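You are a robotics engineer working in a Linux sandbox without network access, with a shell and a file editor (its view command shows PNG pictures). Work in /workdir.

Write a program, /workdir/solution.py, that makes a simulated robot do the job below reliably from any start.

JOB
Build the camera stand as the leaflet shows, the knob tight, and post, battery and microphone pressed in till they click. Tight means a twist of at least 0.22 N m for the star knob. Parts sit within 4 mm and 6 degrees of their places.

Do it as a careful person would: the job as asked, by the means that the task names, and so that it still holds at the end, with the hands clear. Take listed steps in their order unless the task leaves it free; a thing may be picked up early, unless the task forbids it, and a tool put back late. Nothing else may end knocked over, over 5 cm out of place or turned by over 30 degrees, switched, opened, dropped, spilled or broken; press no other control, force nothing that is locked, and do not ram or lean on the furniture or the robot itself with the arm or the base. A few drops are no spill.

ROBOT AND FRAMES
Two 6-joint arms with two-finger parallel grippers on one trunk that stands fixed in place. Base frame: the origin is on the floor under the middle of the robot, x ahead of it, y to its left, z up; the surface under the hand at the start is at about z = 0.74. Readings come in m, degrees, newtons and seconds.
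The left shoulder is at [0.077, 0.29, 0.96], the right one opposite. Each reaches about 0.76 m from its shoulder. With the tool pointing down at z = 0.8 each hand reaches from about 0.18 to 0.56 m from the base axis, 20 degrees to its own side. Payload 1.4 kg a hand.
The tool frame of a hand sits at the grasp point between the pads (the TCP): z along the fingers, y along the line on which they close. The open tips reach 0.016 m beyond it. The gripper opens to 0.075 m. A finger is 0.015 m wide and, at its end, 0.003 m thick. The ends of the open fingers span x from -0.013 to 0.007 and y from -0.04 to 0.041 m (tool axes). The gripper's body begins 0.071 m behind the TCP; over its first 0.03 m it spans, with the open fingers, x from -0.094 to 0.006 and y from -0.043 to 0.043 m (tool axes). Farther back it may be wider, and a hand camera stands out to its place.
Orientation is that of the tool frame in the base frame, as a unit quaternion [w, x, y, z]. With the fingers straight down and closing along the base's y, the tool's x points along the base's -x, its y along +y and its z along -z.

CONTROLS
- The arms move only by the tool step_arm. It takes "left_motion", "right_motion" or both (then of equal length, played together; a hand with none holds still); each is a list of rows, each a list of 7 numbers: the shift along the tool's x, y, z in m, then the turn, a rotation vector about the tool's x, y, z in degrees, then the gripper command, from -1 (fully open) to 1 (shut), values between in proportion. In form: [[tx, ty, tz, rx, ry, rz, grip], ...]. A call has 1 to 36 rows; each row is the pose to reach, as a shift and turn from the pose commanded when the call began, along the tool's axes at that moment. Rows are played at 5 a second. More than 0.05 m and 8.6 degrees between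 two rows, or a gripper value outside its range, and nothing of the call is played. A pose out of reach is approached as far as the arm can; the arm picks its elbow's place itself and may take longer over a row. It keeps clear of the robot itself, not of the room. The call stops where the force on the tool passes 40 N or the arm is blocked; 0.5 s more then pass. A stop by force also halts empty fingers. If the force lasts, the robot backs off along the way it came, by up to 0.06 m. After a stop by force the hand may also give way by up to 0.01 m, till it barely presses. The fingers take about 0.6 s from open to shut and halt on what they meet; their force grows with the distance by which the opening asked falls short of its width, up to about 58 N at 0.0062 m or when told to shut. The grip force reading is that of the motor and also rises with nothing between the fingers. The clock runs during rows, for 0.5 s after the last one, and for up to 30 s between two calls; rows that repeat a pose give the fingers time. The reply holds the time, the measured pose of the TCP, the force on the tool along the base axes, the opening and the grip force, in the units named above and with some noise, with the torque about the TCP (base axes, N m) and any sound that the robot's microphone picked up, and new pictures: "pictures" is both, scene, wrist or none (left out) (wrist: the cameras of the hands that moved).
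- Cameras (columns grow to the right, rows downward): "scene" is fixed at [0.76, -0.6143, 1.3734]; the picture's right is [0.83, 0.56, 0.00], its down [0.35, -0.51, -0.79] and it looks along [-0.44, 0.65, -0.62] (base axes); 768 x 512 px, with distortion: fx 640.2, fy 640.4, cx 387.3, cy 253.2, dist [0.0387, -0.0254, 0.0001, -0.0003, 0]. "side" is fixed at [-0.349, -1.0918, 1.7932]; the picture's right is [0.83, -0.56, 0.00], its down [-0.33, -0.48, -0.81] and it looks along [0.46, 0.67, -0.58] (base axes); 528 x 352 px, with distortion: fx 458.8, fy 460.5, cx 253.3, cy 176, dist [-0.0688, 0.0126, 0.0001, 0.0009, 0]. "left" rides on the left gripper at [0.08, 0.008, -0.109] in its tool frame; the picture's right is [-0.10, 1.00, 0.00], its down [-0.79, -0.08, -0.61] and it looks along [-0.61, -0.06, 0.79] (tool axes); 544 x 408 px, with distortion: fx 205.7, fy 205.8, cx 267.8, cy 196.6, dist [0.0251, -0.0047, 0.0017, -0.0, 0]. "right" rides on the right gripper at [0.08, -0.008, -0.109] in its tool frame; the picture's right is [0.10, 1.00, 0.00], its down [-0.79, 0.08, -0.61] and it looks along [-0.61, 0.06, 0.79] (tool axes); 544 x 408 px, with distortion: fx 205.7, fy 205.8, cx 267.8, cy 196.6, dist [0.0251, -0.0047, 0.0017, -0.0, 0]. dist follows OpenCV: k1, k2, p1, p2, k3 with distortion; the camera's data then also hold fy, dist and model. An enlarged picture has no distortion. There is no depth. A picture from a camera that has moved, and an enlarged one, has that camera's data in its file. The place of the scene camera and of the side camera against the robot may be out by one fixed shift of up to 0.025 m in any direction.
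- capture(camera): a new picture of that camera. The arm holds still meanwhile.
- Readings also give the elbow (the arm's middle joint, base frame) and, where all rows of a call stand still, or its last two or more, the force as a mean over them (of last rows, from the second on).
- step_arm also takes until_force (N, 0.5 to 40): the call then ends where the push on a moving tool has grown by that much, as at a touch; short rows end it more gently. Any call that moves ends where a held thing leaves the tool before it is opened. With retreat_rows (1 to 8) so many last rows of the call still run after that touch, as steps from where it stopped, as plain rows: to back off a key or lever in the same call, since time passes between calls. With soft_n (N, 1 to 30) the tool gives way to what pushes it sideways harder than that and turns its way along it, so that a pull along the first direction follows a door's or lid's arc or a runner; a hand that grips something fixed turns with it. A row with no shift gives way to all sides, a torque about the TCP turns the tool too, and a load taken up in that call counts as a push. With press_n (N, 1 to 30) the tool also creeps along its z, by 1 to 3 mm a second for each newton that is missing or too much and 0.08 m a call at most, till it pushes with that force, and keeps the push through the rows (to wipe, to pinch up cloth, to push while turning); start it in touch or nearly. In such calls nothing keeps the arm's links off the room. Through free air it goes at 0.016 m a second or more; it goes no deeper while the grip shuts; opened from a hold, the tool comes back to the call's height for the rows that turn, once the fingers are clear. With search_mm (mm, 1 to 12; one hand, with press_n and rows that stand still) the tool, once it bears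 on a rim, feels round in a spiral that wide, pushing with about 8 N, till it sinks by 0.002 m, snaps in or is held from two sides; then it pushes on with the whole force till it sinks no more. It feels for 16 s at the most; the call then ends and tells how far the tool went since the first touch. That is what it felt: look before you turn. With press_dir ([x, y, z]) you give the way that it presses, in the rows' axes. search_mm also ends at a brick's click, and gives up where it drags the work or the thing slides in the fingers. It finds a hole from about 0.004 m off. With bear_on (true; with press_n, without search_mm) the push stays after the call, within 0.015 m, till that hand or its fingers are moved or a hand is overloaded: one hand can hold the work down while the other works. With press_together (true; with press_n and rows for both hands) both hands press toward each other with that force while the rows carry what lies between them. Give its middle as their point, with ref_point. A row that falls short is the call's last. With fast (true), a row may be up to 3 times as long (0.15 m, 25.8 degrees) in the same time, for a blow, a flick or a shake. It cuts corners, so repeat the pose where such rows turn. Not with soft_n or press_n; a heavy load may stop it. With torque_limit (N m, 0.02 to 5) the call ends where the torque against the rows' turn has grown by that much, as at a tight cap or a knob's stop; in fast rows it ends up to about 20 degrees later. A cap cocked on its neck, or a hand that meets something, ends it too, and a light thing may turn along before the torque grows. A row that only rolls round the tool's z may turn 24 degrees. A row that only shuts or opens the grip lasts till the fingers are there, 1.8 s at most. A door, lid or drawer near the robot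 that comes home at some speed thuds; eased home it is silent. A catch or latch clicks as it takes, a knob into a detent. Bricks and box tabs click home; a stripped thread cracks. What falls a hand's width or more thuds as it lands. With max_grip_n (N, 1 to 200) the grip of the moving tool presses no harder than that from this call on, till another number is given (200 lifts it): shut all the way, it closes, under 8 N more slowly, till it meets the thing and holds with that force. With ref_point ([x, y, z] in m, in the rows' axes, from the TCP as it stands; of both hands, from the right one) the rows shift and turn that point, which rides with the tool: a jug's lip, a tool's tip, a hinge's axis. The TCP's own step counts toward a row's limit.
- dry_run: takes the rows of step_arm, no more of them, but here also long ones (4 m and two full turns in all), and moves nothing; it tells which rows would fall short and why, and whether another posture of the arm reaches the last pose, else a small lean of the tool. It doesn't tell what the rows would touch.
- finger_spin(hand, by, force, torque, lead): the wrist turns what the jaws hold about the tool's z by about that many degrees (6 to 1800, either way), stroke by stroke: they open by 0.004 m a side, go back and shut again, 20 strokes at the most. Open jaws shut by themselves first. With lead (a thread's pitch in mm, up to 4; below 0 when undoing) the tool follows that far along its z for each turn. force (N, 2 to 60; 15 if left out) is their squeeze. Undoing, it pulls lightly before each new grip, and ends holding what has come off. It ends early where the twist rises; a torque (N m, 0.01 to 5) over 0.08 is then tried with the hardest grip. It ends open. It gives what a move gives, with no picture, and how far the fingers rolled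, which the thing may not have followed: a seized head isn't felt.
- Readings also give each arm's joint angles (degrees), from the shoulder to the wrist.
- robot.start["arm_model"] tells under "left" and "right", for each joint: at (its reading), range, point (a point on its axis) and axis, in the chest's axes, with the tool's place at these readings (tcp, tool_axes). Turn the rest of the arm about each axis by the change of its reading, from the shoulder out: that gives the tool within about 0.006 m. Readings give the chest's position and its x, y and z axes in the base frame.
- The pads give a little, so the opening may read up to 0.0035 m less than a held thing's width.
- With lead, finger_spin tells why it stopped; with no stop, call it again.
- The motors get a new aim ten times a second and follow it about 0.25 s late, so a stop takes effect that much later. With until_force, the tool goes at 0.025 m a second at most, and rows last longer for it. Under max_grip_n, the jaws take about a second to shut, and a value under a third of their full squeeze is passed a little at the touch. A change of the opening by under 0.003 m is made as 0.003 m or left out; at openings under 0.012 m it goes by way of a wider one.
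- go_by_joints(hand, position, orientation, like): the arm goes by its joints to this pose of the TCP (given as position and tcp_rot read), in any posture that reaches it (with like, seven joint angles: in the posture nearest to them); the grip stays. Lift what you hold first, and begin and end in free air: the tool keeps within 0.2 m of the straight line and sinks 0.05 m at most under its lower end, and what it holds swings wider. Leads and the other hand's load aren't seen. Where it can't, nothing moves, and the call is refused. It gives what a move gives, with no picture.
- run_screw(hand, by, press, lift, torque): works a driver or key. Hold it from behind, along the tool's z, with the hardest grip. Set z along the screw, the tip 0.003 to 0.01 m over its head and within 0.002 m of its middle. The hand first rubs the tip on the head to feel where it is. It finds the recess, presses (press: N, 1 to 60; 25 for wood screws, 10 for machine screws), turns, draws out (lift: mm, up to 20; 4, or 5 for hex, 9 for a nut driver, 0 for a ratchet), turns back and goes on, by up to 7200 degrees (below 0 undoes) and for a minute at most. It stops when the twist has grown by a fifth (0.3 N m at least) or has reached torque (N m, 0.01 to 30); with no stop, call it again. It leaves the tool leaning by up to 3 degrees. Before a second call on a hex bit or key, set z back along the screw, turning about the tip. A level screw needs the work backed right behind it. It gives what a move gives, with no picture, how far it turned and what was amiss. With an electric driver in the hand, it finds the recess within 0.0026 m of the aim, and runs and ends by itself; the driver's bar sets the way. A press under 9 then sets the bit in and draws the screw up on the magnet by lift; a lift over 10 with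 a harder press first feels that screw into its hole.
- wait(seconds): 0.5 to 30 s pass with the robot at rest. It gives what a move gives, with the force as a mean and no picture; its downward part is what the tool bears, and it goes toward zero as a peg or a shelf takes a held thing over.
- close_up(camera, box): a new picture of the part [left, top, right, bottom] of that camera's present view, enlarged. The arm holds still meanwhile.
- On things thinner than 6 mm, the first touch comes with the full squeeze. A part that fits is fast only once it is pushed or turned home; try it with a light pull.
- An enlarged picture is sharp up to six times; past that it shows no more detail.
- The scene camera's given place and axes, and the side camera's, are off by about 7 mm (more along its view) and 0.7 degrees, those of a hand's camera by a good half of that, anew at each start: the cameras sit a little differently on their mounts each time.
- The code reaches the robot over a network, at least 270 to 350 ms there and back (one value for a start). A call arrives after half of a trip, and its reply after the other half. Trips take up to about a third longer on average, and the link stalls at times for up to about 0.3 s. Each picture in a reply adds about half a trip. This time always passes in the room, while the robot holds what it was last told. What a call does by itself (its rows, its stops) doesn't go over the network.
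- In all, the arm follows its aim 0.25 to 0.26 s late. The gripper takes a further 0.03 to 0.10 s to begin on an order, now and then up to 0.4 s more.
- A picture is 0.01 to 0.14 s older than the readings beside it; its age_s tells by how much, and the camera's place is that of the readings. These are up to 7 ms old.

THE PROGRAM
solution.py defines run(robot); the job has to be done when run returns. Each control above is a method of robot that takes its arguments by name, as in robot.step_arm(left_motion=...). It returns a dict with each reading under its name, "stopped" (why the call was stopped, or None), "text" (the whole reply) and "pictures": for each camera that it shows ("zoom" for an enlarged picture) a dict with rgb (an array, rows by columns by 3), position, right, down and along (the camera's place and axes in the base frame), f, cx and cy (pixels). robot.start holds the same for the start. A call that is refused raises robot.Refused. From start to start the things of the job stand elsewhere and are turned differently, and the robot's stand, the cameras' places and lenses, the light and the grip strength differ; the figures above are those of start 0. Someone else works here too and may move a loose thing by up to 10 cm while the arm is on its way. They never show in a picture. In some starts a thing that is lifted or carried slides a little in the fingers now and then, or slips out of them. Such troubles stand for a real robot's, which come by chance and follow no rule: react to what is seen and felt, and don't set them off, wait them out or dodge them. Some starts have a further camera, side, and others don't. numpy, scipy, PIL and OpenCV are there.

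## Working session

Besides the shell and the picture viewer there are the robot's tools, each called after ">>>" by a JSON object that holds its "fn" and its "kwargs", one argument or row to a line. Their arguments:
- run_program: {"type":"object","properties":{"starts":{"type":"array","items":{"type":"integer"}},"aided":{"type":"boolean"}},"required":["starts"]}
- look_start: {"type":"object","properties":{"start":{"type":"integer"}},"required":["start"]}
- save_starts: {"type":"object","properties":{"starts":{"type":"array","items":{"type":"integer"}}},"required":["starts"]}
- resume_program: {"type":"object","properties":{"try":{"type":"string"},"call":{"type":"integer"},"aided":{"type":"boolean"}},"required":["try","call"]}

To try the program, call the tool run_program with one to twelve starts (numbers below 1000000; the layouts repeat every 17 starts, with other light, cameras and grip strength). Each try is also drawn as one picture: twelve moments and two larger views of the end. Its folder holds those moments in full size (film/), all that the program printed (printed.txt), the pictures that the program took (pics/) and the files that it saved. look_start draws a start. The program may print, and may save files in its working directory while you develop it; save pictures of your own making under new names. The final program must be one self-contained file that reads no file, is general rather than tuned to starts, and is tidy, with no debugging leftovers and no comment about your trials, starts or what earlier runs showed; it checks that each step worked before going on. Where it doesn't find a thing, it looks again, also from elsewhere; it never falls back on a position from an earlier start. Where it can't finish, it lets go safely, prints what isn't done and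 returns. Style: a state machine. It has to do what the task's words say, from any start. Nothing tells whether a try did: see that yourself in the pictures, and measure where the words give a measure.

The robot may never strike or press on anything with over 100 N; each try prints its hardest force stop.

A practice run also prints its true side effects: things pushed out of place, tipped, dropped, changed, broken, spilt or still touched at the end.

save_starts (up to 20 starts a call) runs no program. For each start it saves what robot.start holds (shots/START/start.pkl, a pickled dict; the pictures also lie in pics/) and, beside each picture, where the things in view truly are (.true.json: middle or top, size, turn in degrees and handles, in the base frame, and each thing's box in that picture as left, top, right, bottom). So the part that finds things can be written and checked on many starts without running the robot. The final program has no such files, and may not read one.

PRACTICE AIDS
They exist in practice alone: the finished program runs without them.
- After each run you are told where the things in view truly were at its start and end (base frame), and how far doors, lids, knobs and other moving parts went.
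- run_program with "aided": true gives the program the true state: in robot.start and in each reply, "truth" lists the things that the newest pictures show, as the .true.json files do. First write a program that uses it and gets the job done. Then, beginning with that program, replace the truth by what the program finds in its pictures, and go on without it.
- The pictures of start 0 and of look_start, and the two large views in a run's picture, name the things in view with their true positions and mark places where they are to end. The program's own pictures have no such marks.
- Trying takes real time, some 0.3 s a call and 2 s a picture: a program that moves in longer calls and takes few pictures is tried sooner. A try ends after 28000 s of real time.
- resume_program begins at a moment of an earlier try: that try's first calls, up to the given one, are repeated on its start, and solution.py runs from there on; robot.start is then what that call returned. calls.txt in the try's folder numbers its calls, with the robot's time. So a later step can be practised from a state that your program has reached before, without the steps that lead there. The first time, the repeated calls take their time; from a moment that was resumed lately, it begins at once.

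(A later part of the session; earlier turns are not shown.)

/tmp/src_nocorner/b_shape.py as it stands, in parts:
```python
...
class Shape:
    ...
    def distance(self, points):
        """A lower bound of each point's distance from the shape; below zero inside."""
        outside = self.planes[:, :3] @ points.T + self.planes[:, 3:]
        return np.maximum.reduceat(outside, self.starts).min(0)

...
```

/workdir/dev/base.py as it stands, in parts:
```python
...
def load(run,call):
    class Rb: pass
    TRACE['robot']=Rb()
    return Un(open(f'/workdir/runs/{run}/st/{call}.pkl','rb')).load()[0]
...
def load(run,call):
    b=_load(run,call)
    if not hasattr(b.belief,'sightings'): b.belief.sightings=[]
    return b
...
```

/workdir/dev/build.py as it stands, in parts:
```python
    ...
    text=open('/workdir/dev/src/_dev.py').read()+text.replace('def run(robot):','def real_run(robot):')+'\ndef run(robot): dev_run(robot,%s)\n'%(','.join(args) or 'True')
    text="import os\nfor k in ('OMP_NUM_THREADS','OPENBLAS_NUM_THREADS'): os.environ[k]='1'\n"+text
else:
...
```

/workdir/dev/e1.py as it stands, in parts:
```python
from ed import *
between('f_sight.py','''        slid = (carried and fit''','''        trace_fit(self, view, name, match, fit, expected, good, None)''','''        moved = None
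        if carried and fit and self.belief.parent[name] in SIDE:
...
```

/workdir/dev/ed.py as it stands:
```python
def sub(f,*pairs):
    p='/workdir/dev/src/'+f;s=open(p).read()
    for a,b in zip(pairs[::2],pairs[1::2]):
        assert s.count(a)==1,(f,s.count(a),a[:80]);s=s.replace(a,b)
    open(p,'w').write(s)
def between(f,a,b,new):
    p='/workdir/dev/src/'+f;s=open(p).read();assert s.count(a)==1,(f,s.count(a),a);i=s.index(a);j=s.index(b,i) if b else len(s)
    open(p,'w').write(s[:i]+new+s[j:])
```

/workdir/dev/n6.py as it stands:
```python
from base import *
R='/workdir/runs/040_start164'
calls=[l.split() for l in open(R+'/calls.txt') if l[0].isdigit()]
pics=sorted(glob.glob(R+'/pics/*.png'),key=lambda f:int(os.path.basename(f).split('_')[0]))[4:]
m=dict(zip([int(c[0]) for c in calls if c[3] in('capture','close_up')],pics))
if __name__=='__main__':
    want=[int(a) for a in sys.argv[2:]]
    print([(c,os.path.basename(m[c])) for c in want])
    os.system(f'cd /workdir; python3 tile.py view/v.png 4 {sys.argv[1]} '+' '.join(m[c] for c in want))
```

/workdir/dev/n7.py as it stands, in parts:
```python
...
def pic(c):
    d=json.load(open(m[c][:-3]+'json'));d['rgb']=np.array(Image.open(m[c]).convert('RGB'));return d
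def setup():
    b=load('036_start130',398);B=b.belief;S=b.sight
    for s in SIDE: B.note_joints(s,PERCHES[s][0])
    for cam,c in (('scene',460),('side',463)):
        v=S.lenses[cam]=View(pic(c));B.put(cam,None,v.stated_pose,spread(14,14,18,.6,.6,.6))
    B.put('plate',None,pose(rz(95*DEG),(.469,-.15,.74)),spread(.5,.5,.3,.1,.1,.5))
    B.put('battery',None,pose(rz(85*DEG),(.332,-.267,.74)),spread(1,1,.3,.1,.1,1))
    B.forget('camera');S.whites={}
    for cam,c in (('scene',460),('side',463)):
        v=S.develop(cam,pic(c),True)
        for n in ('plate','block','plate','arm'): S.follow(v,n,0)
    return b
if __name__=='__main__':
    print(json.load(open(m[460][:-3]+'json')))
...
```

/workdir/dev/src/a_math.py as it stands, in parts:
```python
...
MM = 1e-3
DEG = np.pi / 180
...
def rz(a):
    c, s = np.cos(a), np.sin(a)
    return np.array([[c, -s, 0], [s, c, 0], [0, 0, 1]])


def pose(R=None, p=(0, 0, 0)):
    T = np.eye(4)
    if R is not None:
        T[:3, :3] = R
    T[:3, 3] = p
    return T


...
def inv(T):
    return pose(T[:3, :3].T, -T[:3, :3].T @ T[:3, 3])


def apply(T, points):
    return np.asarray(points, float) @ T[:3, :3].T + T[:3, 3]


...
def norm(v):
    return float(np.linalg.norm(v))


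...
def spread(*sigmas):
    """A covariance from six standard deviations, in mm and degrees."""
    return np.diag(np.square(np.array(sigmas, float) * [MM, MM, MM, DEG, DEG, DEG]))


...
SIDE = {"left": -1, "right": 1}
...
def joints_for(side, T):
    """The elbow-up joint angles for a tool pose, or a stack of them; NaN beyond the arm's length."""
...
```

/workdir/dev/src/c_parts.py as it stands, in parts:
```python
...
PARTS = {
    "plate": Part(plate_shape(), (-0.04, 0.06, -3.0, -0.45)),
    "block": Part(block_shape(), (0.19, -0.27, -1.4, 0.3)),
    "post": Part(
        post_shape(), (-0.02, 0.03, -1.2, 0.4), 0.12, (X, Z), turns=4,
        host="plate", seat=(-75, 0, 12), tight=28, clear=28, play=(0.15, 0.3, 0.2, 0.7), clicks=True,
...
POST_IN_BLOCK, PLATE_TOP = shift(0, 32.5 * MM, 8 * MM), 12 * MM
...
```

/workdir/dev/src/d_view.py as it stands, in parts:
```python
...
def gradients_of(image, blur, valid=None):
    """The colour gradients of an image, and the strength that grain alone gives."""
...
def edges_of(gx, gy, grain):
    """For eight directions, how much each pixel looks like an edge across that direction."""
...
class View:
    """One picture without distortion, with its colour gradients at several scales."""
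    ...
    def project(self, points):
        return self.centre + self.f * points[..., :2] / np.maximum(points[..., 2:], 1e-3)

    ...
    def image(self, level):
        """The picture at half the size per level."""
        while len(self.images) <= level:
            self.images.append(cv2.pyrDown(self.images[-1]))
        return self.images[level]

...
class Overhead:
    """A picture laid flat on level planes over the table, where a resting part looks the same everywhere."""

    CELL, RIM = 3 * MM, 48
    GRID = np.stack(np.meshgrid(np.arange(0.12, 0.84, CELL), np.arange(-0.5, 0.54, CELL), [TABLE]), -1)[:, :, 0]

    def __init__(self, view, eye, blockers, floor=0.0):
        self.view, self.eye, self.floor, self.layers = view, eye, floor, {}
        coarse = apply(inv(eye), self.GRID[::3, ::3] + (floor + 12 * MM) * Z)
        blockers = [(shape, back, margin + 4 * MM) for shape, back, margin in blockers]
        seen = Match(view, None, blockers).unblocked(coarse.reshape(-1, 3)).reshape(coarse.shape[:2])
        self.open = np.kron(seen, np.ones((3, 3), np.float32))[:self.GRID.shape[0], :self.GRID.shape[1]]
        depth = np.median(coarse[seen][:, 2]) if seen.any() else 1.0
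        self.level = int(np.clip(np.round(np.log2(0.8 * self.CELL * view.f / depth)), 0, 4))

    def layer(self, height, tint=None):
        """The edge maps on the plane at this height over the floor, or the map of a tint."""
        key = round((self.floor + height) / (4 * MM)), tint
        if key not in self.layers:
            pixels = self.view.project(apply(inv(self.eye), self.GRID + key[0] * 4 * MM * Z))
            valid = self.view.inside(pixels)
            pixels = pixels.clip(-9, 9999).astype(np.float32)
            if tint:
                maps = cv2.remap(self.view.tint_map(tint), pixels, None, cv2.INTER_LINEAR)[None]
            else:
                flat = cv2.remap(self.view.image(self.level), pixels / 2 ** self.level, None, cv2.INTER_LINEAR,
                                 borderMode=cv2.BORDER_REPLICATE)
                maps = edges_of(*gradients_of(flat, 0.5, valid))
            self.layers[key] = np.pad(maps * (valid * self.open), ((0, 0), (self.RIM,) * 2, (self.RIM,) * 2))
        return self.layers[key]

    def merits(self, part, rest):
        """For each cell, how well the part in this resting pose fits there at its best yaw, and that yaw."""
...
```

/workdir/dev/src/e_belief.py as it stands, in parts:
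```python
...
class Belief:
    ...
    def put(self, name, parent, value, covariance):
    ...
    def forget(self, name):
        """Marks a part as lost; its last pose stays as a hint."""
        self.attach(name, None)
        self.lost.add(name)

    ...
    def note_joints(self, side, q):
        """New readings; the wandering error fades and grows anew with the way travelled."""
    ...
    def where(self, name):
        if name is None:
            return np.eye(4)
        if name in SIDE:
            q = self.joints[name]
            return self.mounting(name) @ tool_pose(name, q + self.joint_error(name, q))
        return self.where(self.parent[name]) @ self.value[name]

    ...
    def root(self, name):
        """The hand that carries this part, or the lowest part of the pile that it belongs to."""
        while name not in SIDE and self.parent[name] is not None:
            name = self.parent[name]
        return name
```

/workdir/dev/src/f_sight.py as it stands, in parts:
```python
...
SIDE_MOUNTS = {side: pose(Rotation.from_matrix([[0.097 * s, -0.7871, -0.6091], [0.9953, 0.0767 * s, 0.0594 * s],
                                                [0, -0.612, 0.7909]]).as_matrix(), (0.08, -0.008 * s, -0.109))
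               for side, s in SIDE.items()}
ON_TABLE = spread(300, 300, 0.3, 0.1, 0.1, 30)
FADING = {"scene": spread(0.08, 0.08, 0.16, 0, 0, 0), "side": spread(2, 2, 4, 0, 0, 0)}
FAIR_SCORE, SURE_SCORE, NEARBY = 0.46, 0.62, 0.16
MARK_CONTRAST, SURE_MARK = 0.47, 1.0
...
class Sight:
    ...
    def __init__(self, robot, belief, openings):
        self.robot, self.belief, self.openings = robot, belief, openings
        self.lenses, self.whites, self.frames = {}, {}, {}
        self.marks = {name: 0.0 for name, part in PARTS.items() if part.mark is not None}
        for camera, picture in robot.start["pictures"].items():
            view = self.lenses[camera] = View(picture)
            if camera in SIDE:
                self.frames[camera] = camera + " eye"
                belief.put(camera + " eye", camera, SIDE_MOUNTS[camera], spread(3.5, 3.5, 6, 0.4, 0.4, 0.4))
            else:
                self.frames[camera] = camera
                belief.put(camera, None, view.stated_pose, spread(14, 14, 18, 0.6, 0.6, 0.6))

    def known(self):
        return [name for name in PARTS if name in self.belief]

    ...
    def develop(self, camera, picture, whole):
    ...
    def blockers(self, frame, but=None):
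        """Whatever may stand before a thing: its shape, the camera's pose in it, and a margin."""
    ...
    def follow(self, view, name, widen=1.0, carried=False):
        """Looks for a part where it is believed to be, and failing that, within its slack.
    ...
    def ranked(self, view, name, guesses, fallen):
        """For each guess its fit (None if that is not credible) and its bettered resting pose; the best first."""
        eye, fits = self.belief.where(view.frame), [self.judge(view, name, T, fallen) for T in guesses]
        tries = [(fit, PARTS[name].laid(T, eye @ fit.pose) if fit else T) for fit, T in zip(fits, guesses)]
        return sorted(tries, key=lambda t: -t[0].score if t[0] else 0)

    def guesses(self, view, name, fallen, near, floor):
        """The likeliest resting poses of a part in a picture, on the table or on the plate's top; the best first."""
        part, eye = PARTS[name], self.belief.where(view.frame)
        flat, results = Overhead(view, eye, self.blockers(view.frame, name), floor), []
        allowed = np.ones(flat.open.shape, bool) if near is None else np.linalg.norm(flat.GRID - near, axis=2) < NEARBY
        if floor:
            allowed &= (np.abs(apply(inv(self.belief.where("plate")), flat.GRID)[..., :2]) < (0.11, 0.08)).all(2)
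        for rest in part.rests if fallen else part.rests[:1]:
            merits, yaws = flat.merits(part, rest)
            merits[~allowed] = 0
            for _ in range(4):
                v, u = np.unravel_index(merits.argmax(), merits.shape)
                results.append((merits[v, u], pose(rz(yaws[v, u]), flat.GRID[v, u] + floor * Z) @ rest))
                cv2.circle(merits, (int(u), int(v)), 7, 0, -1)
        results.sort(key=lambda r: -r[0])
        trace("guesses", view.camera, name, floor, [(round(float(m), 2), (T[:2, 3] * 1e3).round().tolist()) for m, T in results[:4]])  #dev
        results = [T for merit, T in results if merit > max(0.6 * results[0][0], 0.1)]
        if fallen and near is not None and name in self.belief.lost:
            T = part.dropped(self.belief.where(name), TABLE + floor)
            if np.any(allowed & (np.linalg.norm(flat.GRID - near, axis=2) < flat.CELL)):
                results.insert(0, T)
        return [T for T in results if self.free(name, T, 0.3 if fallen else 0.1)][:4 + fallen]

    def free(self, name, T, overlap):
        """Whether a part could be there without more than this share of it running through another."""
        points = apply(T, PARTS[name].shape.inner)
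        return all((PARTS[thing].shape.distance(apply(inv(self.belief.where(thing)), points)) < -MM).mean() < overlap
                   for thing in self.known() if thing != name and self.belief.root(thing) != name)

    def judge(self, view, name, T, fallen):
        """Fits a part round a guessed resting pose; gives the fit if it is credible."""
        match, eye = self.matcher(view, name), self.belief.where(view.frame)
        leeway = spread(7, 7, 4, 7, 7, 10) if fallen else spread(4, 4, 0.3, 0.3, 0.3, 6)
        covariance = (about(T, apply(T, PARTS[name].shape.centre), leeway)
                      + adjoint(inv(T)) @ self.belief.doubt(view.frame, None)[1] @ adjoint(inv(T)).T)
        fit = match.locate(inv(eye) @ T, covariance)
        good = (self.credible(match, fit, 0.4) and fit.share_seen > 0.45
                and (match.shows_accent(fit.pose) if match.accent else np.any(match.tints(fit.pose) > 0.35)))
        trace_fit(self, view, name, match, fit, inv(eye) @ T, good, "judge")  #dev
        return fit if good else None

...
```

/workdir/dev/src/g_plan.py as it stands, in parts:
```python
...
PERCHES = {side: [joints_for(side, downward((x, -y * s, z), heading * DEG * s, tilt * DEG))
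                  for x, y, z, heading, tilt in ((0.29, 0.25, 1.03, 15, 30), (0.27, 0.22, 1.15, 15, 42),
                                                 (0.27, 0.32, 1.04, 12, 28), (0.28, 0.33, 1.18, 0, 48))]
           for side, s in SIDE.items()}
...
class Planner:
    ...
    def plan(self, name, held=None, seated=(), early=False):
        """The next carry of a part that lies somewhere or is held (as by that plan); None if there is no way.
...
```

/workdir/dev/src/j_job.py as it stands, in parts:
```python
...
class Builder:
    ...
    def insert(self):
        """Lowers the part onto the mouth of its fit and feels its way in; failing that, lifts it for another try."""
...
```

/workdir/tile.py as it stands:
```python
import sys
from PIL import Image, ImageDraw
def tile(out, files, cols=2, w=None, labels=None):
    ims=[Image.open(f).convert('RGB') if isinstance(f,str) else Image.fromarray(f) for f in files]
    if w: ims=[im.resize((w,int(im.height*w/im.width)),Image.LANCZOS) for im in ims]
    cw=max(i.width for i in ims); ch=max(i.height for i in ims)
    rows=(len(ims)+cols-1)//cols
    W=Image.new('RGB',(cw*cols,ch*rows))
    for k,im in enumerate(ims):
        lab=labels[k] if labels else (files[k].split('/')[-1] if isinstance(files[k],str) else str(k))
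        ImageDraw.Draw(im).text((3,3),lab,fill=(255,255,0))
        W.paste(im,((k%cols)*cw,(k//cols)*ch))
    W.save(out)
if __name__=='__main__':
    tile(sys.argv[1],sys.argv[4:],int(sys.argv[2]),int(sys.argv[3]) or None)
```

```bash
cd /workdir/dev; sed -n '/^class Match/,/^class Overhead/p' src/d_view.py; grep -n "inner" src/b_shape.py
```

```text
class Match:
    """Fits a shape's edges to a picture. Poses are those of the shape in the camera's frame."""

    def __init__(self, view, shape, blockers=(), tint=None, accent=None):
        self.view, self.shape, self.blockers, self.tint, self.accent = view, shape, blockers, tint, accent
        self.padded, self.possible, self.in_sight = {}, 1, 0

    def unblocked(self, points):
        """Which of the points, given in the camera's frame, are in the picture with no other thing before them."""
        seen = self.view.inside(self.view.project(points)) & (points[:, 2] > 0.02)
        for shape, back, margin in self.blockers:
            if seen.any():
                seen[seen] = ~shape.hides(back[:3, 3], apply(back, points[seen]), margin)
        return seen

    def tints(self, T):
        """For each of the shape's inner points that is in sight, how well the picture has the thing's colour there."""
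        points = apply(T, self.shape.inner)
        return self.view.at(self.view.tint_map(self.tint), self.view.project(points[self.unblocked(points)]))

    def tint_share(self, T):
        tints = self.tints(T)
        return float(tints.mean()) if len(tints) > 3 else 1.0

    def shows_accent(self, T):
        if self.accent is None:
            return False
        spots, tint = self.accent
        points = apply(T, spots)
        pixels = self.view.project(points[self.unblocked(points)])
        near = cv2.dilate(self.view.tint_map(tint), np.ones((3, 3)))
        return len(pixels) > 1 and self.view.at(near, pixels).mean() > 0.4

    def samples(self, T, most=500):
        """The edge points in sight, their pixels and normals, and which are outlines."""
        points, along, is_outline, seen = self.shape.contour(inv(T)[:3, 3])
        self.possible = max(int(seen.sum()), 1)
        placed = apply(T, points)
        pixels = self.view.project(placed)
        seen[seen] = self.unblocked(placed[seen])
        self.in_sight = int(seen.sum())
        keep = np.flatnonzero(seen)
        if len(keep) > most:
            keep = keep[np.linspace(0, len(keep) - 1, most).astype(int)]
        ahead = self.view.project(placed[keep] + 1e-4 * along[keep] @ T[:3, :3].T)
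        normals = unit(ahead - pixels[keep])[:, ::-1] * [1, -1]
        return points[keep], pixels[keep], normals, is_outline[keep]

    def slopes(self, T, points, normals):
        """Pixels along each normal per unit of the shape's twist."""
        placed = apply(T, points)
        depth = placed[:, 2:]
        g = self.view.f / depth * np.c_[normals, -(normals * placed[:, :2] / depth).sum(1)] @ T[:3, :3]
        return np.c_[g, np.cross(points, g)]

    def level_for(self, T, pixel_size):
        """The coarsest level at which a pixel covers no more than pixel_size on the shape."""
        per_metre = self.view.f / max(apply(T, self.shape.middle)[2], 0.05)
        return int(np.clip(np.floor(np.log2(pixel_size * per_metre)), 0, 4))

    def slide(self, T, level, reach):
        """The best shift of the shape across the picture, within reach pixels: its merit and the pose."""
        points, pixels, normals, is_outline = self.samples(T, 160)
        if len(points) < 12:
            return -1.0, T
        r = int(np.ceil(reach / 2 ** level))
        if (level, r) not in self.padded:
            tinted = self.tint and np.pad(self.view.tint_map(self.tint)[::2 ** level, ::2 ** level], r + 1)
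            edges = np.pad(self.view.edge_map(level), ((0, 0), (r + 1,) * 2, (r + 1,) * 2))
            self.padded = {(level, r): (edges, tinted)}
        padded, tinted = self.padded[level, r]
        cells = np.round(pixels / 2 ** level).astype(int) + 1
        total = np.zeros((2 * r + 1, 2 * r + 1), np.float32)
        for (u, v), b, twice in zip(cells, direction_bins(normals), is_outline):
            total += padded[b, v:v + 2 * r + 1, u:u + 2 * r + 1] * np.float32(1 + twice)
        grid = np.arange(-r, r + 1) / max(r, 1)
        total = total / (len(points) + is_outline.sum() + 10) - 0.04 * (grid[:, None] ** 2 + grid ** 2)
        if self.tint:
            inner = self.view.project(apply(T, self.shape.inner[::len(self.shape.inner) // 24 + 1]))
            cells = np.round(inner[self.view.inside(inner, 2 ** level)] / 2 ** level).astype(int) + 1
            for u, v in cells:
                total += 0.25 / len(cells) * tinted[v:v + 2 * r + 1, u:u + 2 * r + 1]
        v, u = np.unravel_index(total.argmax(), total.shape)
        middle = apply(T, points.mean(0))
        seen_at = self.view.project(middle) + np.array([u - r, v - r]) * 2 ** level
        return float(total[v, u]), shift(*(self.view.ray(seen_at) * middle[2] - middle)) @ T

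    def refine(self, T, expected, covariance, coarsest, finest):
        """Draws the pose T onto the edges, held toward the expected pose by its covariance.

        A seventh unknown lets the outline swell or shrink a little, as blur and bevels make it do.
        """
        stiffness = np.linalg.inv(covariance)
        information = pull = None
        for level in [*range(coarsest, finest - 1, -1), finest]:
            for reach in (3, 2):
                points, pixels, normals, is_outline = self.samples(T)
                if len(points) < 12:
                    return None
                offset, clear = self.view.edges_near(pixels, normals, level, reach)
                per_mm = self.view.f * MM / apply(T, points)[:, 2]
                swelling = is_outline * np.hypot(0.25 * 2 ** level, 0.07 * per_mm)
                J = np.c_[self.slopes(T, points, normals), swelling]
                scatter = np.hypot(0.45 * 2 ** level, per_mm * np.where(is_outline, 0.08, 0.22))
                weight = clear / scatter ** 2 * min(0.4, 16 / max(clear.sum(), 1))
                drift, step = untwist(inv(expected) @ T), np.zeros(7)
                for width in (4, 3, 2, 2):
                    w = weight / (1 + ((offset - J @ step) / (width * scatter)) ** 2) ** 2
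                    H, g = J.T @ (w[:, None] * J), J.T @ (w * offset)
                    coupling = H[6, :6] / (H[6, 6] + 1)
                    information, pull = H[:6, :6] - np.outer(H[6, :6], coupling), g[:6] - coupling * g[6]
                    step[:6] = np.linalg.solve(information + stiffness, pull - stiffness @ drift)
                    step[6] = g[6] / (H[6, 6] + 1) - coupling @ step[:6]
                T = T @ twist(step[:6])
        hits = clear * np.exp(-0.5 * ((offset - J @ step) / (1.5 * scatter)) ** 2)
        share = 1.0 + is_outline
        drift = untwist(inv(expected) @ T)
        return Fit(T, information, pull - information @ step[:6], float((hits * share).sum() / share.sum()),
                   self.in_sight / self.possible, float(np.sqrt(drift @ stiffness @ drift)), self.in_sight)

    def locate(self, expected, covariance):
        """The best fit within what the covariance allows."""
        middle = self.shape.middle
        placed = apply(expected, middle)
        if placed[2] < 0.03:
            return None
        across = np.vstack([self.slopes(expected, middle[None], n[None]) for n in np.eye(2)])
        doubt = across @ covariance @ across.T
        reach = min(3 * np.sqrt(np.linalg.eigvalsh(doubt)[-1]), 0.3 * self.view.size[0])
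        level = self.level_for(expected, np.clip(self.shape.radius / 14, 1.4 * MM, 2.6 * MM))
        finest = self.level_for(expected, 0.3 * MM)
        rest = covariance - covariance @ across.T @ np.linalg.solve(doubt, across @ covariance)
        pixel = 2 ** level * placed[2] / self.view.f
        starts = [expected @ twist(d) for d in self.variations(expected, rest, pixel)]
        if len(starts) > 1 or reach > 1.5 * 2 ** level:
            ranked = sorted((self.slide(T, level, reach) for T in starts), key=lambda r: -r[0])
            starts = []
            for merit, T in ranked:
                if merit > 0.7 * ranked[0][0] and len(starts) < 3 and all(
                        np.abs(self.view.project(apply(T, self.shape.corners))
                               - self.view.project(apply(S, self.shape.corners))).max() > 3 * 2 ** level
                        for S in starts):
                    starts.append(T)
        fits = [self.refine(T, expected, covariance, level, finest) for T in starts]
        return max((f for f in fits if f), key=lambda f: f.score - 0.003 * f.surprise ** 2, default=None)

    def variations(self, T, covariance, pixel):
        """Twists that cover the covariance in steps which deform the shape's picture by some three pixels."""
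        corners = self.shape.corners[::3]
        J = np.vstack([self.slopes(T, corners, np.tile(n, (len(corners), 1))) for n in np.eye(2)])
        J *= apply(T, self.shape.middle)[2] / self.view.f / pixel / np.sqrt(len(corners))
        values, vectors = np.linalg.eigh(covariance)
        root = vectors * np.sqrt(np.maximum(values, 0))
        _, effects, ways = np.linalg.svd(J @ root, full_matrices=False)
        grid = np.zeros((1, 6))
        for k, effect in enumerate(effects[:4]):
            count = int(min(effect + 0.3, 5))
            steps = np.arange(-count, count + 1) * max(2.5 / max(effect, 1e-9), 0.5)
            grid = (grid[:, None] + steps[:, None] * ways[k]).reshape(-1, 6)
        return grid[np.argsort((grid ** 2).sum(1))[:45]] @ root.T


class Fit:
    """A fitted pose, with the information and the remaining pull of the edges on its twist."""

    def __init__(self, T, information, pull, score, share_seen, surprise, count):
        self.pose, self.information, self.pull = T, information, pull
        self.score, self.share_seen, self.surprise, self.count = score, share_seen, surprise, count

    def measurement(self):
        """The pose, its covariance, and the twist by which the edges alone would move it on."""
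        covariance = np.linalg.inv(self.information + np.linalg.inv(spread(200, 200, 200, 100, 100, 100)))
        return self.pose, covariance, covariance @ self.pull


class Overhead:
47:    def frame(self, x, y, outer, inner, z0, z1, bevel=1.0, ends=(0, 1)):
50:        self.outline(rectangle(x, y, *inner)[::-1], z0, z1, bevel / 2, ends)
52:            self.block((x + s * inner[0], x + s * outer[0]), (y - outer[1] / 2, y + outer[1] / 2), (z0, z1))
53:            self.block((x - outer[0] / 2, x + outer[0] / 2), (y + s * inner[1], y + s * outer[1]), (z0, z1))
92:        self.inner = np.vstack([h.mean(0) + np.array([[0.5], [0.7]])[np.arange(len(h)) % 2] * (h - h.mean(0))
```

```bash
cd /workdir/dev; cat > /tmp/e3.py <<'EOF'
from ed import *
sub('f_sight.py','''            for _ in range(4):
                v, u = np.unravel_index(merits.argmax(), merits.shape)
                results.append((merits[v, u], pose(rz(yaws[v, u]), flat.GRID[v, u] + floor * Z) @ rest))
''','''            for _ in range(14 if fallen else 4):
                v, u = np.unravel_index(merits.argmax(), merits.shape)
                results.append((merits[v, u], pose(rz(yaws[v, u]), flat.GRID[v, u] + floor * Z) @ rest))
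''','''        results = [T for merit, T in results if merit > max(0.6 * results[0][0], 0.1)]
''','''        results = [T for merit, T in results if merit > max((0.45 if fallen else 0.6) * results[0][0], 0.1)]
''','''0.3 if fallen else 0.1)][:4 + fallen]
''','''0.3 if fallen else 0.1)][:12 if fallen else 4]
''','''        """Whether a part could be there without more than this share of it running through another."""
        points = apply(T, PARTS[name].shape.inner)
''','''        """Whether a part could rest there without more than this share of its footprint lying in another."""
        points = apply(T, PARTS[name].shape.inner)
        points[:, 2] = apply(T, PARTS[name].shape.corners)[:, 2].min() + 5 * MM
''','''    def judge(self''','''    def cuts_stand(self, name, T):
        """Whether the stand would reach deep into a part at this pose; its edges may look like those of a part."""
        return any(PARTS[name].shape.distance(apply(inv(T) @ self.belief.where(thing), PARTS[thing].skin)).min() < -DEEP
                   for thing in self.known() if self.belief.root(thing) == "plate" != name)

    def judge(self''','''fit.share_seen > 0.45
''','''fit.share_seen > 0.45 and not self.cuts_stand(name, eye @ fit.pose)
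''','''FAIR_SCORE, SURE_SCORE, NEARBY = 0.46, 0.62, 0.16''','''FAIR_SCORE, SURE_SCORE, NEARBY, DEEP = 0.46, 0.62, 0.16, 8 * MM''')
EOF
PYTHONPATH=. python3 /tmp/e3.py; cat > n8.py <<'EOF'
import os
for k in ('OMP_NUM_THREADS','OPENBLAS_NUM_THREADS'): os.environ[k]='1'
from n7 import *
b=setup();B=b.belief;S=b.sight
def hand(c,side):
    p=pic(c);v=View(p);T=v.stated_pose@inv(SIDE_MOUNTS[side]);q=joints_for(side,T)
    for s in SIDE: B.note_joints(s,q if s==side else PERCHES[s][0])
    fr=S.frames[side];B.put(fr,None,v.stated_pose,spread(15,15,15,4,4,4));v=S.develop(side,p,True)
    ok=[S.follow(v,n,0) for n in ('plate','block','plate','arm','battery')]
    return v,ok
for c in map(int,sys.argv[1:]):
    cam=os.path.basename(m[c])[:-4].split('_')[1];t=time.time()
    if cam in SIDE: v,ok=hand(c,cam)
    else:
        for s in SIDE: B.note_joints(s,PERCHES[s][0])
        v,ok=S.develop(cam,pic(c),True),None
    px=v.project(apply(inv(B.where(v.frame)),np.array([[.313,-.333,.768]])))
    g=S.guesses(v,'camera',True,None,0.0)+S.guesses(v,'camera',True,None,PLATE_TOP)
    cs=[apply(T,PARTS['camera'].shape.centre) for T in g]
    print(c,cam,ok,'truth px',px,'rank',[k for k,p in enumerate(cs) if norm(p[:2]-[.313,-.333])<.03],len(g),'%.1fs'%(time.time()-t))
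    for fit,T in S.ranked(v,'camera',g,True)[:4]:
        if fit: print('    ',round(fit.score,2),apply(T,PARTS['camera'].shape.centre)*1e3,T[2,:3])
    print('    %.1fs'%(time.time()-t),flush=True)
EOF
python3 - <<'EOF'
import sys;sys.argv=['x']
sys.path.insert(0,'/workdir/dev')
from n6 import *
print([(c,os.path.basename(m[c])[4:-4]) for c in m if 459<c<602 and 'zoom' not in m[c]])
EOF
python3 n8.py 460 463
```

```text
[(460, 'scene'), (461, 'right'), (462, 'left'), (463, 'side'), (498, 'right'), (509, 'left'), (517, 'left'), (525, 'right'), (533, 'left'), (541, 'right'), (551, 'right'), (559, 'left'), (567, 'left'), (575, 'right'), (585, 'left'), (591, 'right'), (598, 'scene')]
460 scene None truth px [[250.4  474.13]] rank [] 24 1.4s
     0.7 [ 502.17 -140.52  775.  ] [0. 1. 0.]
     0.68 [ 426.34 -129.89  775.  ] [0. 1. 0.]
     0.66 [ 433.06 -204.22  775.  ] [0. 1. 0.]
     0.59 [ 505.61 -177.11  775.  ] [0. 1. 0.]
    7.0s
463 side None truth px [[198.45 105.11]] rank [] 24 1.3s
     0.51 [509.29 480.32 763.  ] [0. 1. 0.]
     0.5 [519.28 479.99 763.  ] [0. 1. 0.]
     0.45 [715.78 158.05 768.  ] [1. 0. 0.]
     0.44 [ 520.34 -128.3   775.  ] [0. 1. 0.]
    6.3s
```

```bash
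cd /workdir/dev; (python3 n8.py 498 525 541 461 > /tmp/a.txt 2>&1 &) ; cat > n9.py <<'EOF'
import os
for k in ('OMP_NUM_THREADS','OPENBLAS_NUM_THREADS'): os.environ[k]='1'
from n7 import *
b=setup();B=b.belief;TRACE['file']=sys.stdout
B.put('camera',None,pose(rz(49*DEG),(.309,-.338,.74))@PARTS['camera'].rests[1],ON_TABLE)
print(apply(B.where('camera'),np.array([(0,0,0),(0,0,.04)])))
print(b.planner.plan('camera'))
EOF
timeout 60 python3 n9.py | cut -c1-200; python3 n6.py 380 498 509 517 525 533 541 551 575; sleep 5; cat /tmp/a.txt
```

```text
[[ 0.34 -0.31  0.77]
 [ 0.31 -0.34  0.77]]
0   carry True k=10 [ 299. -349.  785.] battery 10 table 14 [336. 111. 785.] table 14 block 30
0 plan camera 0 False ('right', 5.67, 0.046, [3.0, -0.0, 58.0], 'skew', 0, 'tilt', 8, [0.35, 0.17])
<base.Plan object at 0x7f18feb65810>
[(498, '544_right.png'), (509, '555_left.png'), (517, '563_left.png'), (525, '572_right.png'), (533, '580_left.png'), (541, '588_right.png'), (551, '599_right.png'), (575, '623_right.png')]
498 right [True, True, True, True, True] truth px [[162.18 -36.16]] rank [] 24 1.9s
     0.48 [ 423.72 -223.46  775.  ] [0. 1. 0.]
     0.46 [305.15 -94.42 763.  ] [0. 1. 0.]
     0.42 [ 413.28 -224.69  768.  ] [1. 0. 0.]
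    6.7s
```

View /workdir/view/v.png

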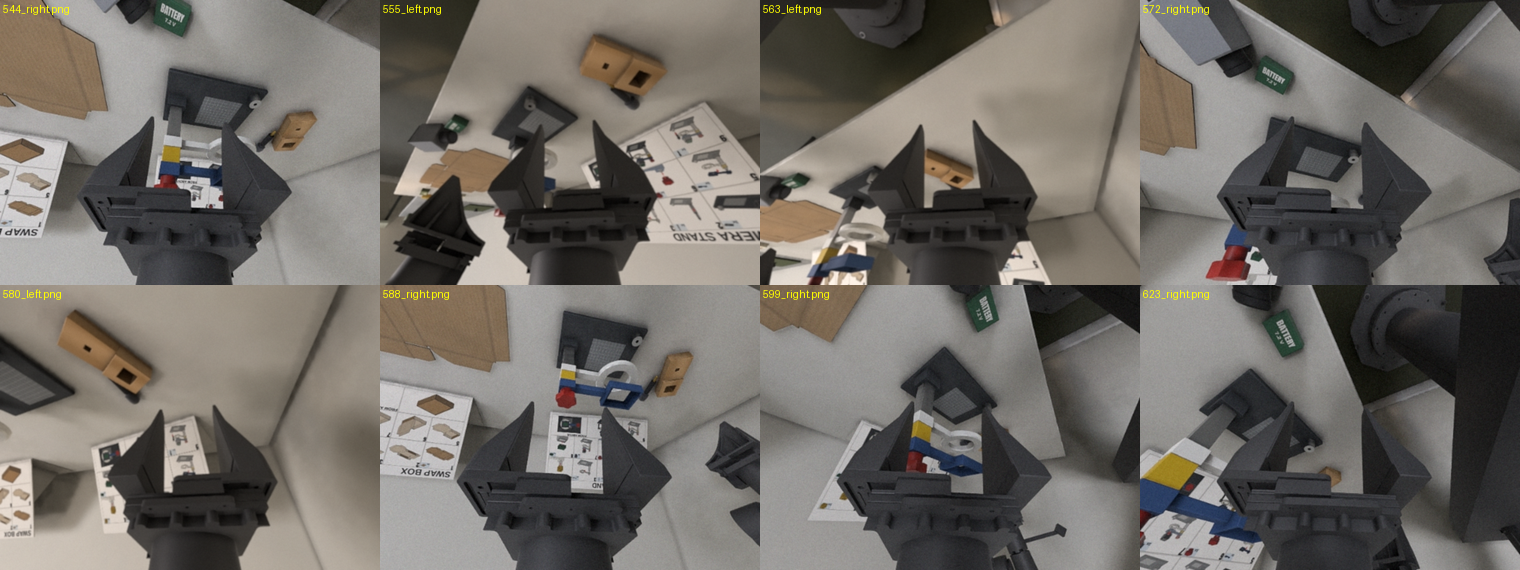

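```bash
sleep 10; cat /tmp/a.txt
```

```text
498 right [True, True, True, True, True] truth px [[162.18 -36.16]] rank [] 24 1.9s
     0.48 [ 423.72 -223.46  775.  ] [0. 1. 0.]
     0.46 [305.15 -94.42 763.  ] [0. 1. 0.]
     0.42 [ 413.28 -224.69  768.  ] [1. 0. 0.]
    6.7s
525 right [True, None, True, None, True] truth px [[110.56  53.56]] rank [] 24 1.8s
    7.0s
541 right [True, True, True, True, None] truth px [[210.59 -86.58]] rank [] 24 2.2s
     0.55 [ 462.09 -146.07  775.  ] [0. 1. 0.]
    7.4s
```

```bash
cd /workdir/dev; cat > /tmp/e4.py <<'EOF'
from ed import *
sub('f_sight.py','range(14 if fallen else 4)','range(6 if fallen else 4)','(0.45 if fallen else 0.6) * results','0.6 * results','[:12 if fallen else 4]','[:4 + fallen]',
'''        flat, results = Overhead(view, eye, self.blockers(view.frame, name), floor), []
''','''        earlier = [old for old in self.earlier.get(name, ()) if fallen and old.camera == view.camera]
        flat, results = Overhead(view, eye, self.blockers(view.frame, name), floor, earlier), []
''','''        self.lenses, self.whites, self.frames = {}, {}, {}
''','''        self.lenses, self.whites, self.frames, self.earlier = {}, {}, {}, {}
''')
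sub('d_view.py','''    """A picture laid flat on level planes over the table, where a resting part looks the same everywhere."""
''','''    """A picture laid flat on level planes over the table, where a resting part looks the same everywhere.

    Edges that also show in earlier pictures from the same place count for little.
    """
''','''blockers, floor=0.0):
        self.view, self.eye, self.floor, self.layers = view, eye, floor, {}
''','''blockers, floor=0.0, earlier=()):
        self.view, self.eye, self.floor, self.earlier, self.layers = view, eye, floor, earlier, {}
''','''                flat = cv2.remap(self.view.image(self.level), pixels / 2 ** self.level, None, cv2.INTER_LINEAR,
                                 borderMode=cv2.BORDER_REPLICATE)
                maps = edges_of(*gradients_of(flat, 0.5, valid))
''','''                flats = (cv2.remap(view.image(self.level), pixels / 2 ** self.level, None, cv2.INTER_LINEAR,
                                   borderMode=cv2.BORDER_REPLICATE) for view in (self.view, *self.earlier))
                maps, *old = (edges_of(*gradients_of(flat, 0.5, valid)) for flat in flats)
                maps = maps - 0.8 * np.minimum(maps, np.max(old, 0)) if old else maps
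''')
EOF
PYTHONPATH=. python3 /tmp/e4.py; grep -n -A14 "^def edges_of" src/d_view.py; sed -n '/^class View/,/def project/p' src/d_view.py; python3 - <<'EOF'
s=open('n7.py').read()
s=s.replace("B.forget('camera');S.whites={}","B.forget('camera');S.whites={};S.earlier={}")
s=s.replace("    return b\n","""    def first(cam):
        d=json.load(open(R+f'/pics/000_{cam}.json'));d['rgb']=np.array(Image.open(R+f'/pics/000_{cam}.png').convert('RGB'));return S.develop(cam,d,False)
    S.earlier['camera']=[first('scene'),first('side')]+[S.develop('scene',pic(361),False)]*int(os.environ.get('REV',1))
    return b
""")
open('n7.py','w').write(s)
EOF
sed -n 355,364p ../runs/040_start164/calls.txt | tr '\n' ' '; sed -i 's/^b=setup();/b=setup();TRACE["file"]=sys.stdout if os.environ.get("V") else None;/' n8.py; V=1 python3 n8.py 460 463 | grep -v " fit "; REV=0 V=1 python3 n8.py 460 | grep -v " fit "
```

```text
15:def edges_of(gx, gy, grain):
16-    """For eight directions, how much each pixel looks like an edge across that direction."""
17-    xx, yy, xy = (np.einsum("ijk,ijk->ij", a, b) for a, b in ((gx, gx), (gy, gy), (gx, gy)))
18-    energy = xx + yy + np.float32(1e-9)
19-    strength = energy / (energy + np.float32((3 * grain + 0.06) ** 2))
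20-    maps = []
21-    for a in np.arange(8, dtype=np.float32) * np.float32(np.pi / 8):
22-        share = (xx * np.cos(a) ** 2 + yy * np.sin(a) ** 2 + xy * np.sin(2 * a)) / energy
23-        maps.append(cv2.GaussianBlur(strength * (np.square(share * share) - np.float32(0.2)), (0, 0), 0.7))
24-    return np.array(maps)
25-
26-
27-def direction_bins(normals):
28-    return np.round(np.arctan2(normals[:, 1], normals[:, 0]) / (np.pi / 8)).astype(int) % 8
29-
class View:
    """One picture without distortion, with its colour gradients at several scales."""

    def __init__(self, picture):
        rgb = np.asarray(picture["rgb"], np.uint8)
        self.f = float(picture["f"])
        self.centre = np.array([picture["cx"], picture["cy"]], float)
        if "dist" in picture and np.any(picture["dist"]):
            lens = np.array([[self.f, 0, self.centre[0]], [0, picture.get("fy", self.f), self.centre[1]], [0, 0, 1]])
            ideal = np.array([[self.f, 0, self.centre[0]], [0, self.f, self.centre[1]], [0, 0, 1]])
            maps = cv2.initUndistortRectifyMap(lens, np.array(picture["dist"], float), None, ideal,
                                               rgb.shape[1::-1], cv2.CV_32FC1)
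            rgb = cv2.remap(rgb, *maps, cv2.INTER_CUBIC, borderMode=cv2.BORDER_REPLICATE)
        self.rgb = rgb  #dev
        self.size = np.array(rgb.shape[1::-1])
        u, _, v = np.linalg.svd(np.array([picture["right"], picture["down"], picture["along"]], float).T)
        self.stated_pose = pose(u @ v, picture["position"])
        self.images = [np.sqrt(rgb.astype(np.float32) + 4)]
        self.gradients, self.edge_maps, self.tint_maps = {}, {}, {}
        self.colours = np.log(cv2.GaussianBlur(rgb.astype(np.float32), (0, 0), 1.0) + 8)
        self.white = None

    def project(self, points):
355 802.6 s step_arm 356 803.0 s close_up 357 803.7 s close_up 358 804.4 s capture 359 805.3 s close_up 360 806.2 s close_up 361 806.8 s close_up 362 809.4 s step_arm 363 815.2 s step_arm 364 817.6 s step_arm 0 guesses scene camera 0.0 [(0.52, [365.0, 272.0]), (0.52, [230.0, 42.0]), (0.52, [214.0, 170.0]), (0.5, [365.0, 296.0])]
0 guesses scene camera 0.012 [(0.48, [393.0, -147.0]), (0.46, [406.0, -156.0]), (0.45, [533.0, -169.0]), (0.44, [533.0, -170.0])]
460 scene None truth px [[250.4  474.13]] rank [] 10 2.0s
     0.51 [253.64 168.55 763.  ] [0. 1. 0.]
     0.46 [ 474.83 -167.18  775.  ] [0. 1. 0.]
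     0.44 [ 474.85 -170.18  780.  ] [1. 0. 0.]
    5.1s
0 guesses side camera 0.0 [(0.47, [332.0, -309.0]), (0.47, [371.0, -273.0]), (0.42, [363.0, -280.0]), (0.41, [327.0, -319.0])]
0 guesses side camera 0.012 [(0.51, [412.0, -168.0]), (0.49, [424.0, -168.0]), (0.48, [554.0, -151.0]), (0.46, [432.0, -31.0])]
463 side None truth px [[198.45 105.11]] rank [0, 2, 3] 10 2.0s
     0.63 [ 307.79 -341.53  768.  ] [1. 0. 0.]
     0.56 [ 340.35 -306.06  768.  ] [1. 0. 0.]
     0.45 [ 339.54 -315.58  763.  ] [0. 1. 0.]
     0.43 [ 303.77 -353.39  763.  ] [0. 1. 0.]
    4.3s
0 guesses scene camera 0.0 [(0.57, [214.0, 170.0]), (0.55, [365.0, 269.0]), (0.53, [365.0, 302.0]), (0.53, [230.0, 42.0])]
0 guesses scene camera 0.012 [(0.49, [533.0, -169.0]), (0.49, [393.0, -147.0]), (0.48, [533.0, -170.0]), (0.47, [385.0, -173.0])]
460 scene None truth px [[250.4  474.13]] rank [] 10 1.6s
     0.51 [253.64 168.55 763.  ] [0. 1. 0.]
     0.46 [ 474.83 -167.18  775.  ] [0. 1. 0.]
     0.44 [ 474.85 -170.18  780.  ] [1. 0. 0.]
    3.9s
```

```bash
cd /workdir/dev; cat > /tmp/e5.py <<'EOF'
from ed import *
sub('d_view.py','''                maps = maps - 0.8 * np.minimum(maps, np.max(old, 0)) if old else maps
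''','''                maps = maps - 0.8 * np.minimum(maps, np.max(old, 0)).clip(0) if old else maps
''')
EOF
PYTHONPATH=. python3 /tmp/e5.py; cat > n10.py <<'EOF'
import os
for k in ('OMP_NUM_THREADS','OPENBLAS_NUM_THREADS'): os.environ[k]='1'
from base import *
import re
from PIL import Image
def pics_of(run):
    R='/workdir/runs/'+run
    calls=[int(l.split()[0]) for l in open(R+'/calls.txt') if l[0].isdigit() and l.split()[3] in('capture','close_up')]
    ps=sorted(glob.glob(R+'/pics/*.png'),key=lambda f:int(os.path.basename(f).split('_')[0]))
    return dict(zip(calls,[p for p in ps if not os.path.basename(p).startswith('000_')]))
def pic(f):
    d=json.load(open(f[:-3]+'json'));d['rgb']=np.array(Image.open(f).convert('RGB'));return d
name=sys.argv[1];T_END=time.time()+float(sys.argv[2])
for run in sorted(os.path.basename(r) for r in glob.glob('/workdir/runs/03[67]_start*'))[int(sys.argv[3])::int(sys.argv[4])]:
    if time.time()>T_END: break
    ch=[(x[1],int(x[2])) for x in re.finditer(r'== choose (\w+) call (\d+)',open(f'/workdir/runs/{run}/log.txt').read())]
    m=pics_of(run);now=[c for n,c in ch if n==name][-1:];nxt=[c for n,c in ch if now and c>now[0]][:1]
    if not nxt: continue
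    last=lambda c:max(k for k in m if k<=c and m[k].endswith('scene.png'))
    b=load(run,now[0]);B=b.belief;S=b.sight
    c0=apply(B.where(name),PARTS[name].shape.centre);B.forget(name)
    v=S.develop('scene',pic(m[last(now[0])]),True);old=S.develop('scene',pic(m[last(nxt[0])]),False)
    out=[]
    for e in ([],[old]):
        S.earlier={name:e}
        g=S.guesses(v,name,True,None,0.0)+S.guesses(v,name,True,None,PLATE_TOP)
        r=S.ranked(v,name,g,True)
        out.append(' '.join(('T' if norm(apply(T,PARTS[name].shape.centre)[:2]-c0[:2])<.025 else 'x')+('%.2f'%f.score if f else '-') for f,T in r[:4]))
    print(run,name,(c0[:2]*1e3).round(),' | '.join(out),flush=True)
EOF
(python3 n10.py camera 70 0 2 > /tmp/a.txt 2>&1 &); python3 n10.py camera 70 1 2 > /tmp/b.txt 2>&1; sleep 6; cat /tmp/a.txt /tmp/b.txt
```

```text
036_start119 camera [ 362. -296.] T0.62 x0.58 x0.57 T0.53 | x0.62 T0.62 x0.57 T0.57
036_start121 camera [ 449. -251.] x0.72 x0.69 x0.67 x0.45 | x0.58 x0.50 T- x-
036_start123 camera [ 561. -217.] x0.62 T0.59 x0.56 x0.56 | x0.66 T0.59 x0.51 T0.42
036_start125 camera [ 401. -193.] x0.70 x0.69 x0.58 T0.52 | x0.71 T0.52 T0.49 T-
036_start127 camera [482. -94.] x0.45 x0.42 x- x- | x0.52 x- x- x-
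037_start131 camera [ 353. -290.] T0.62 x0.58 x0.50 T0.43 | T0.62 T0.47 T0.43 T0.42
037_start133 camera [ 418. -233.] T0.64 T0.54 x0.47 T0.46 | T0.64 T0.54 T0.46 T0.46
037_start135 camera [ 351. -225.] T0.56 x- x- x- | T0.56 T0.42 T- T-
037_start137 camera [ 587. -115.] T0.57 x0.48 x0.45 x- | x0.58 T0.57 x0.57 T0.45
036_start120 camera [ 583. -116.] T0.66 x0.50 T0.47 x- | T0.66 T0.51 T0.47 T0.44
036_start122 camera [ 437. -333.] x0.72 x0.68 T0.60 T0.47 | x0.72 x0.71 T0.60 T0.47
036_start124 camera [ 559. -195.] T0.61 x0.44 T- T- | T0.61 T- T- x-
036_start126 camera [ 550. -289.] x0.76 T0.69 x0.60 T0.45 | x0.78 T0.69 x0.60 T0.48
036_start128 camera [ 332. -140.] T0.62 x- x- x- | T0.62 x- x- x-
036_start130 camera [340.  57.] x0.69 T0.65 x- x- | T0.65 x- x- x-
037_start132 camera [ 535. -191.] T0.56 x0.52 T0.44 T0.42 | x0.57 T0.49 T0.44 T0.42
037_start134 camera [341. -15.] T0.56 x0.51 x0.42 x- | T0.58 x0.42 T- x-
037_start136 camera [ 362. -290.] x0.45 x- x- x- | T0.60 x- x- x-
```

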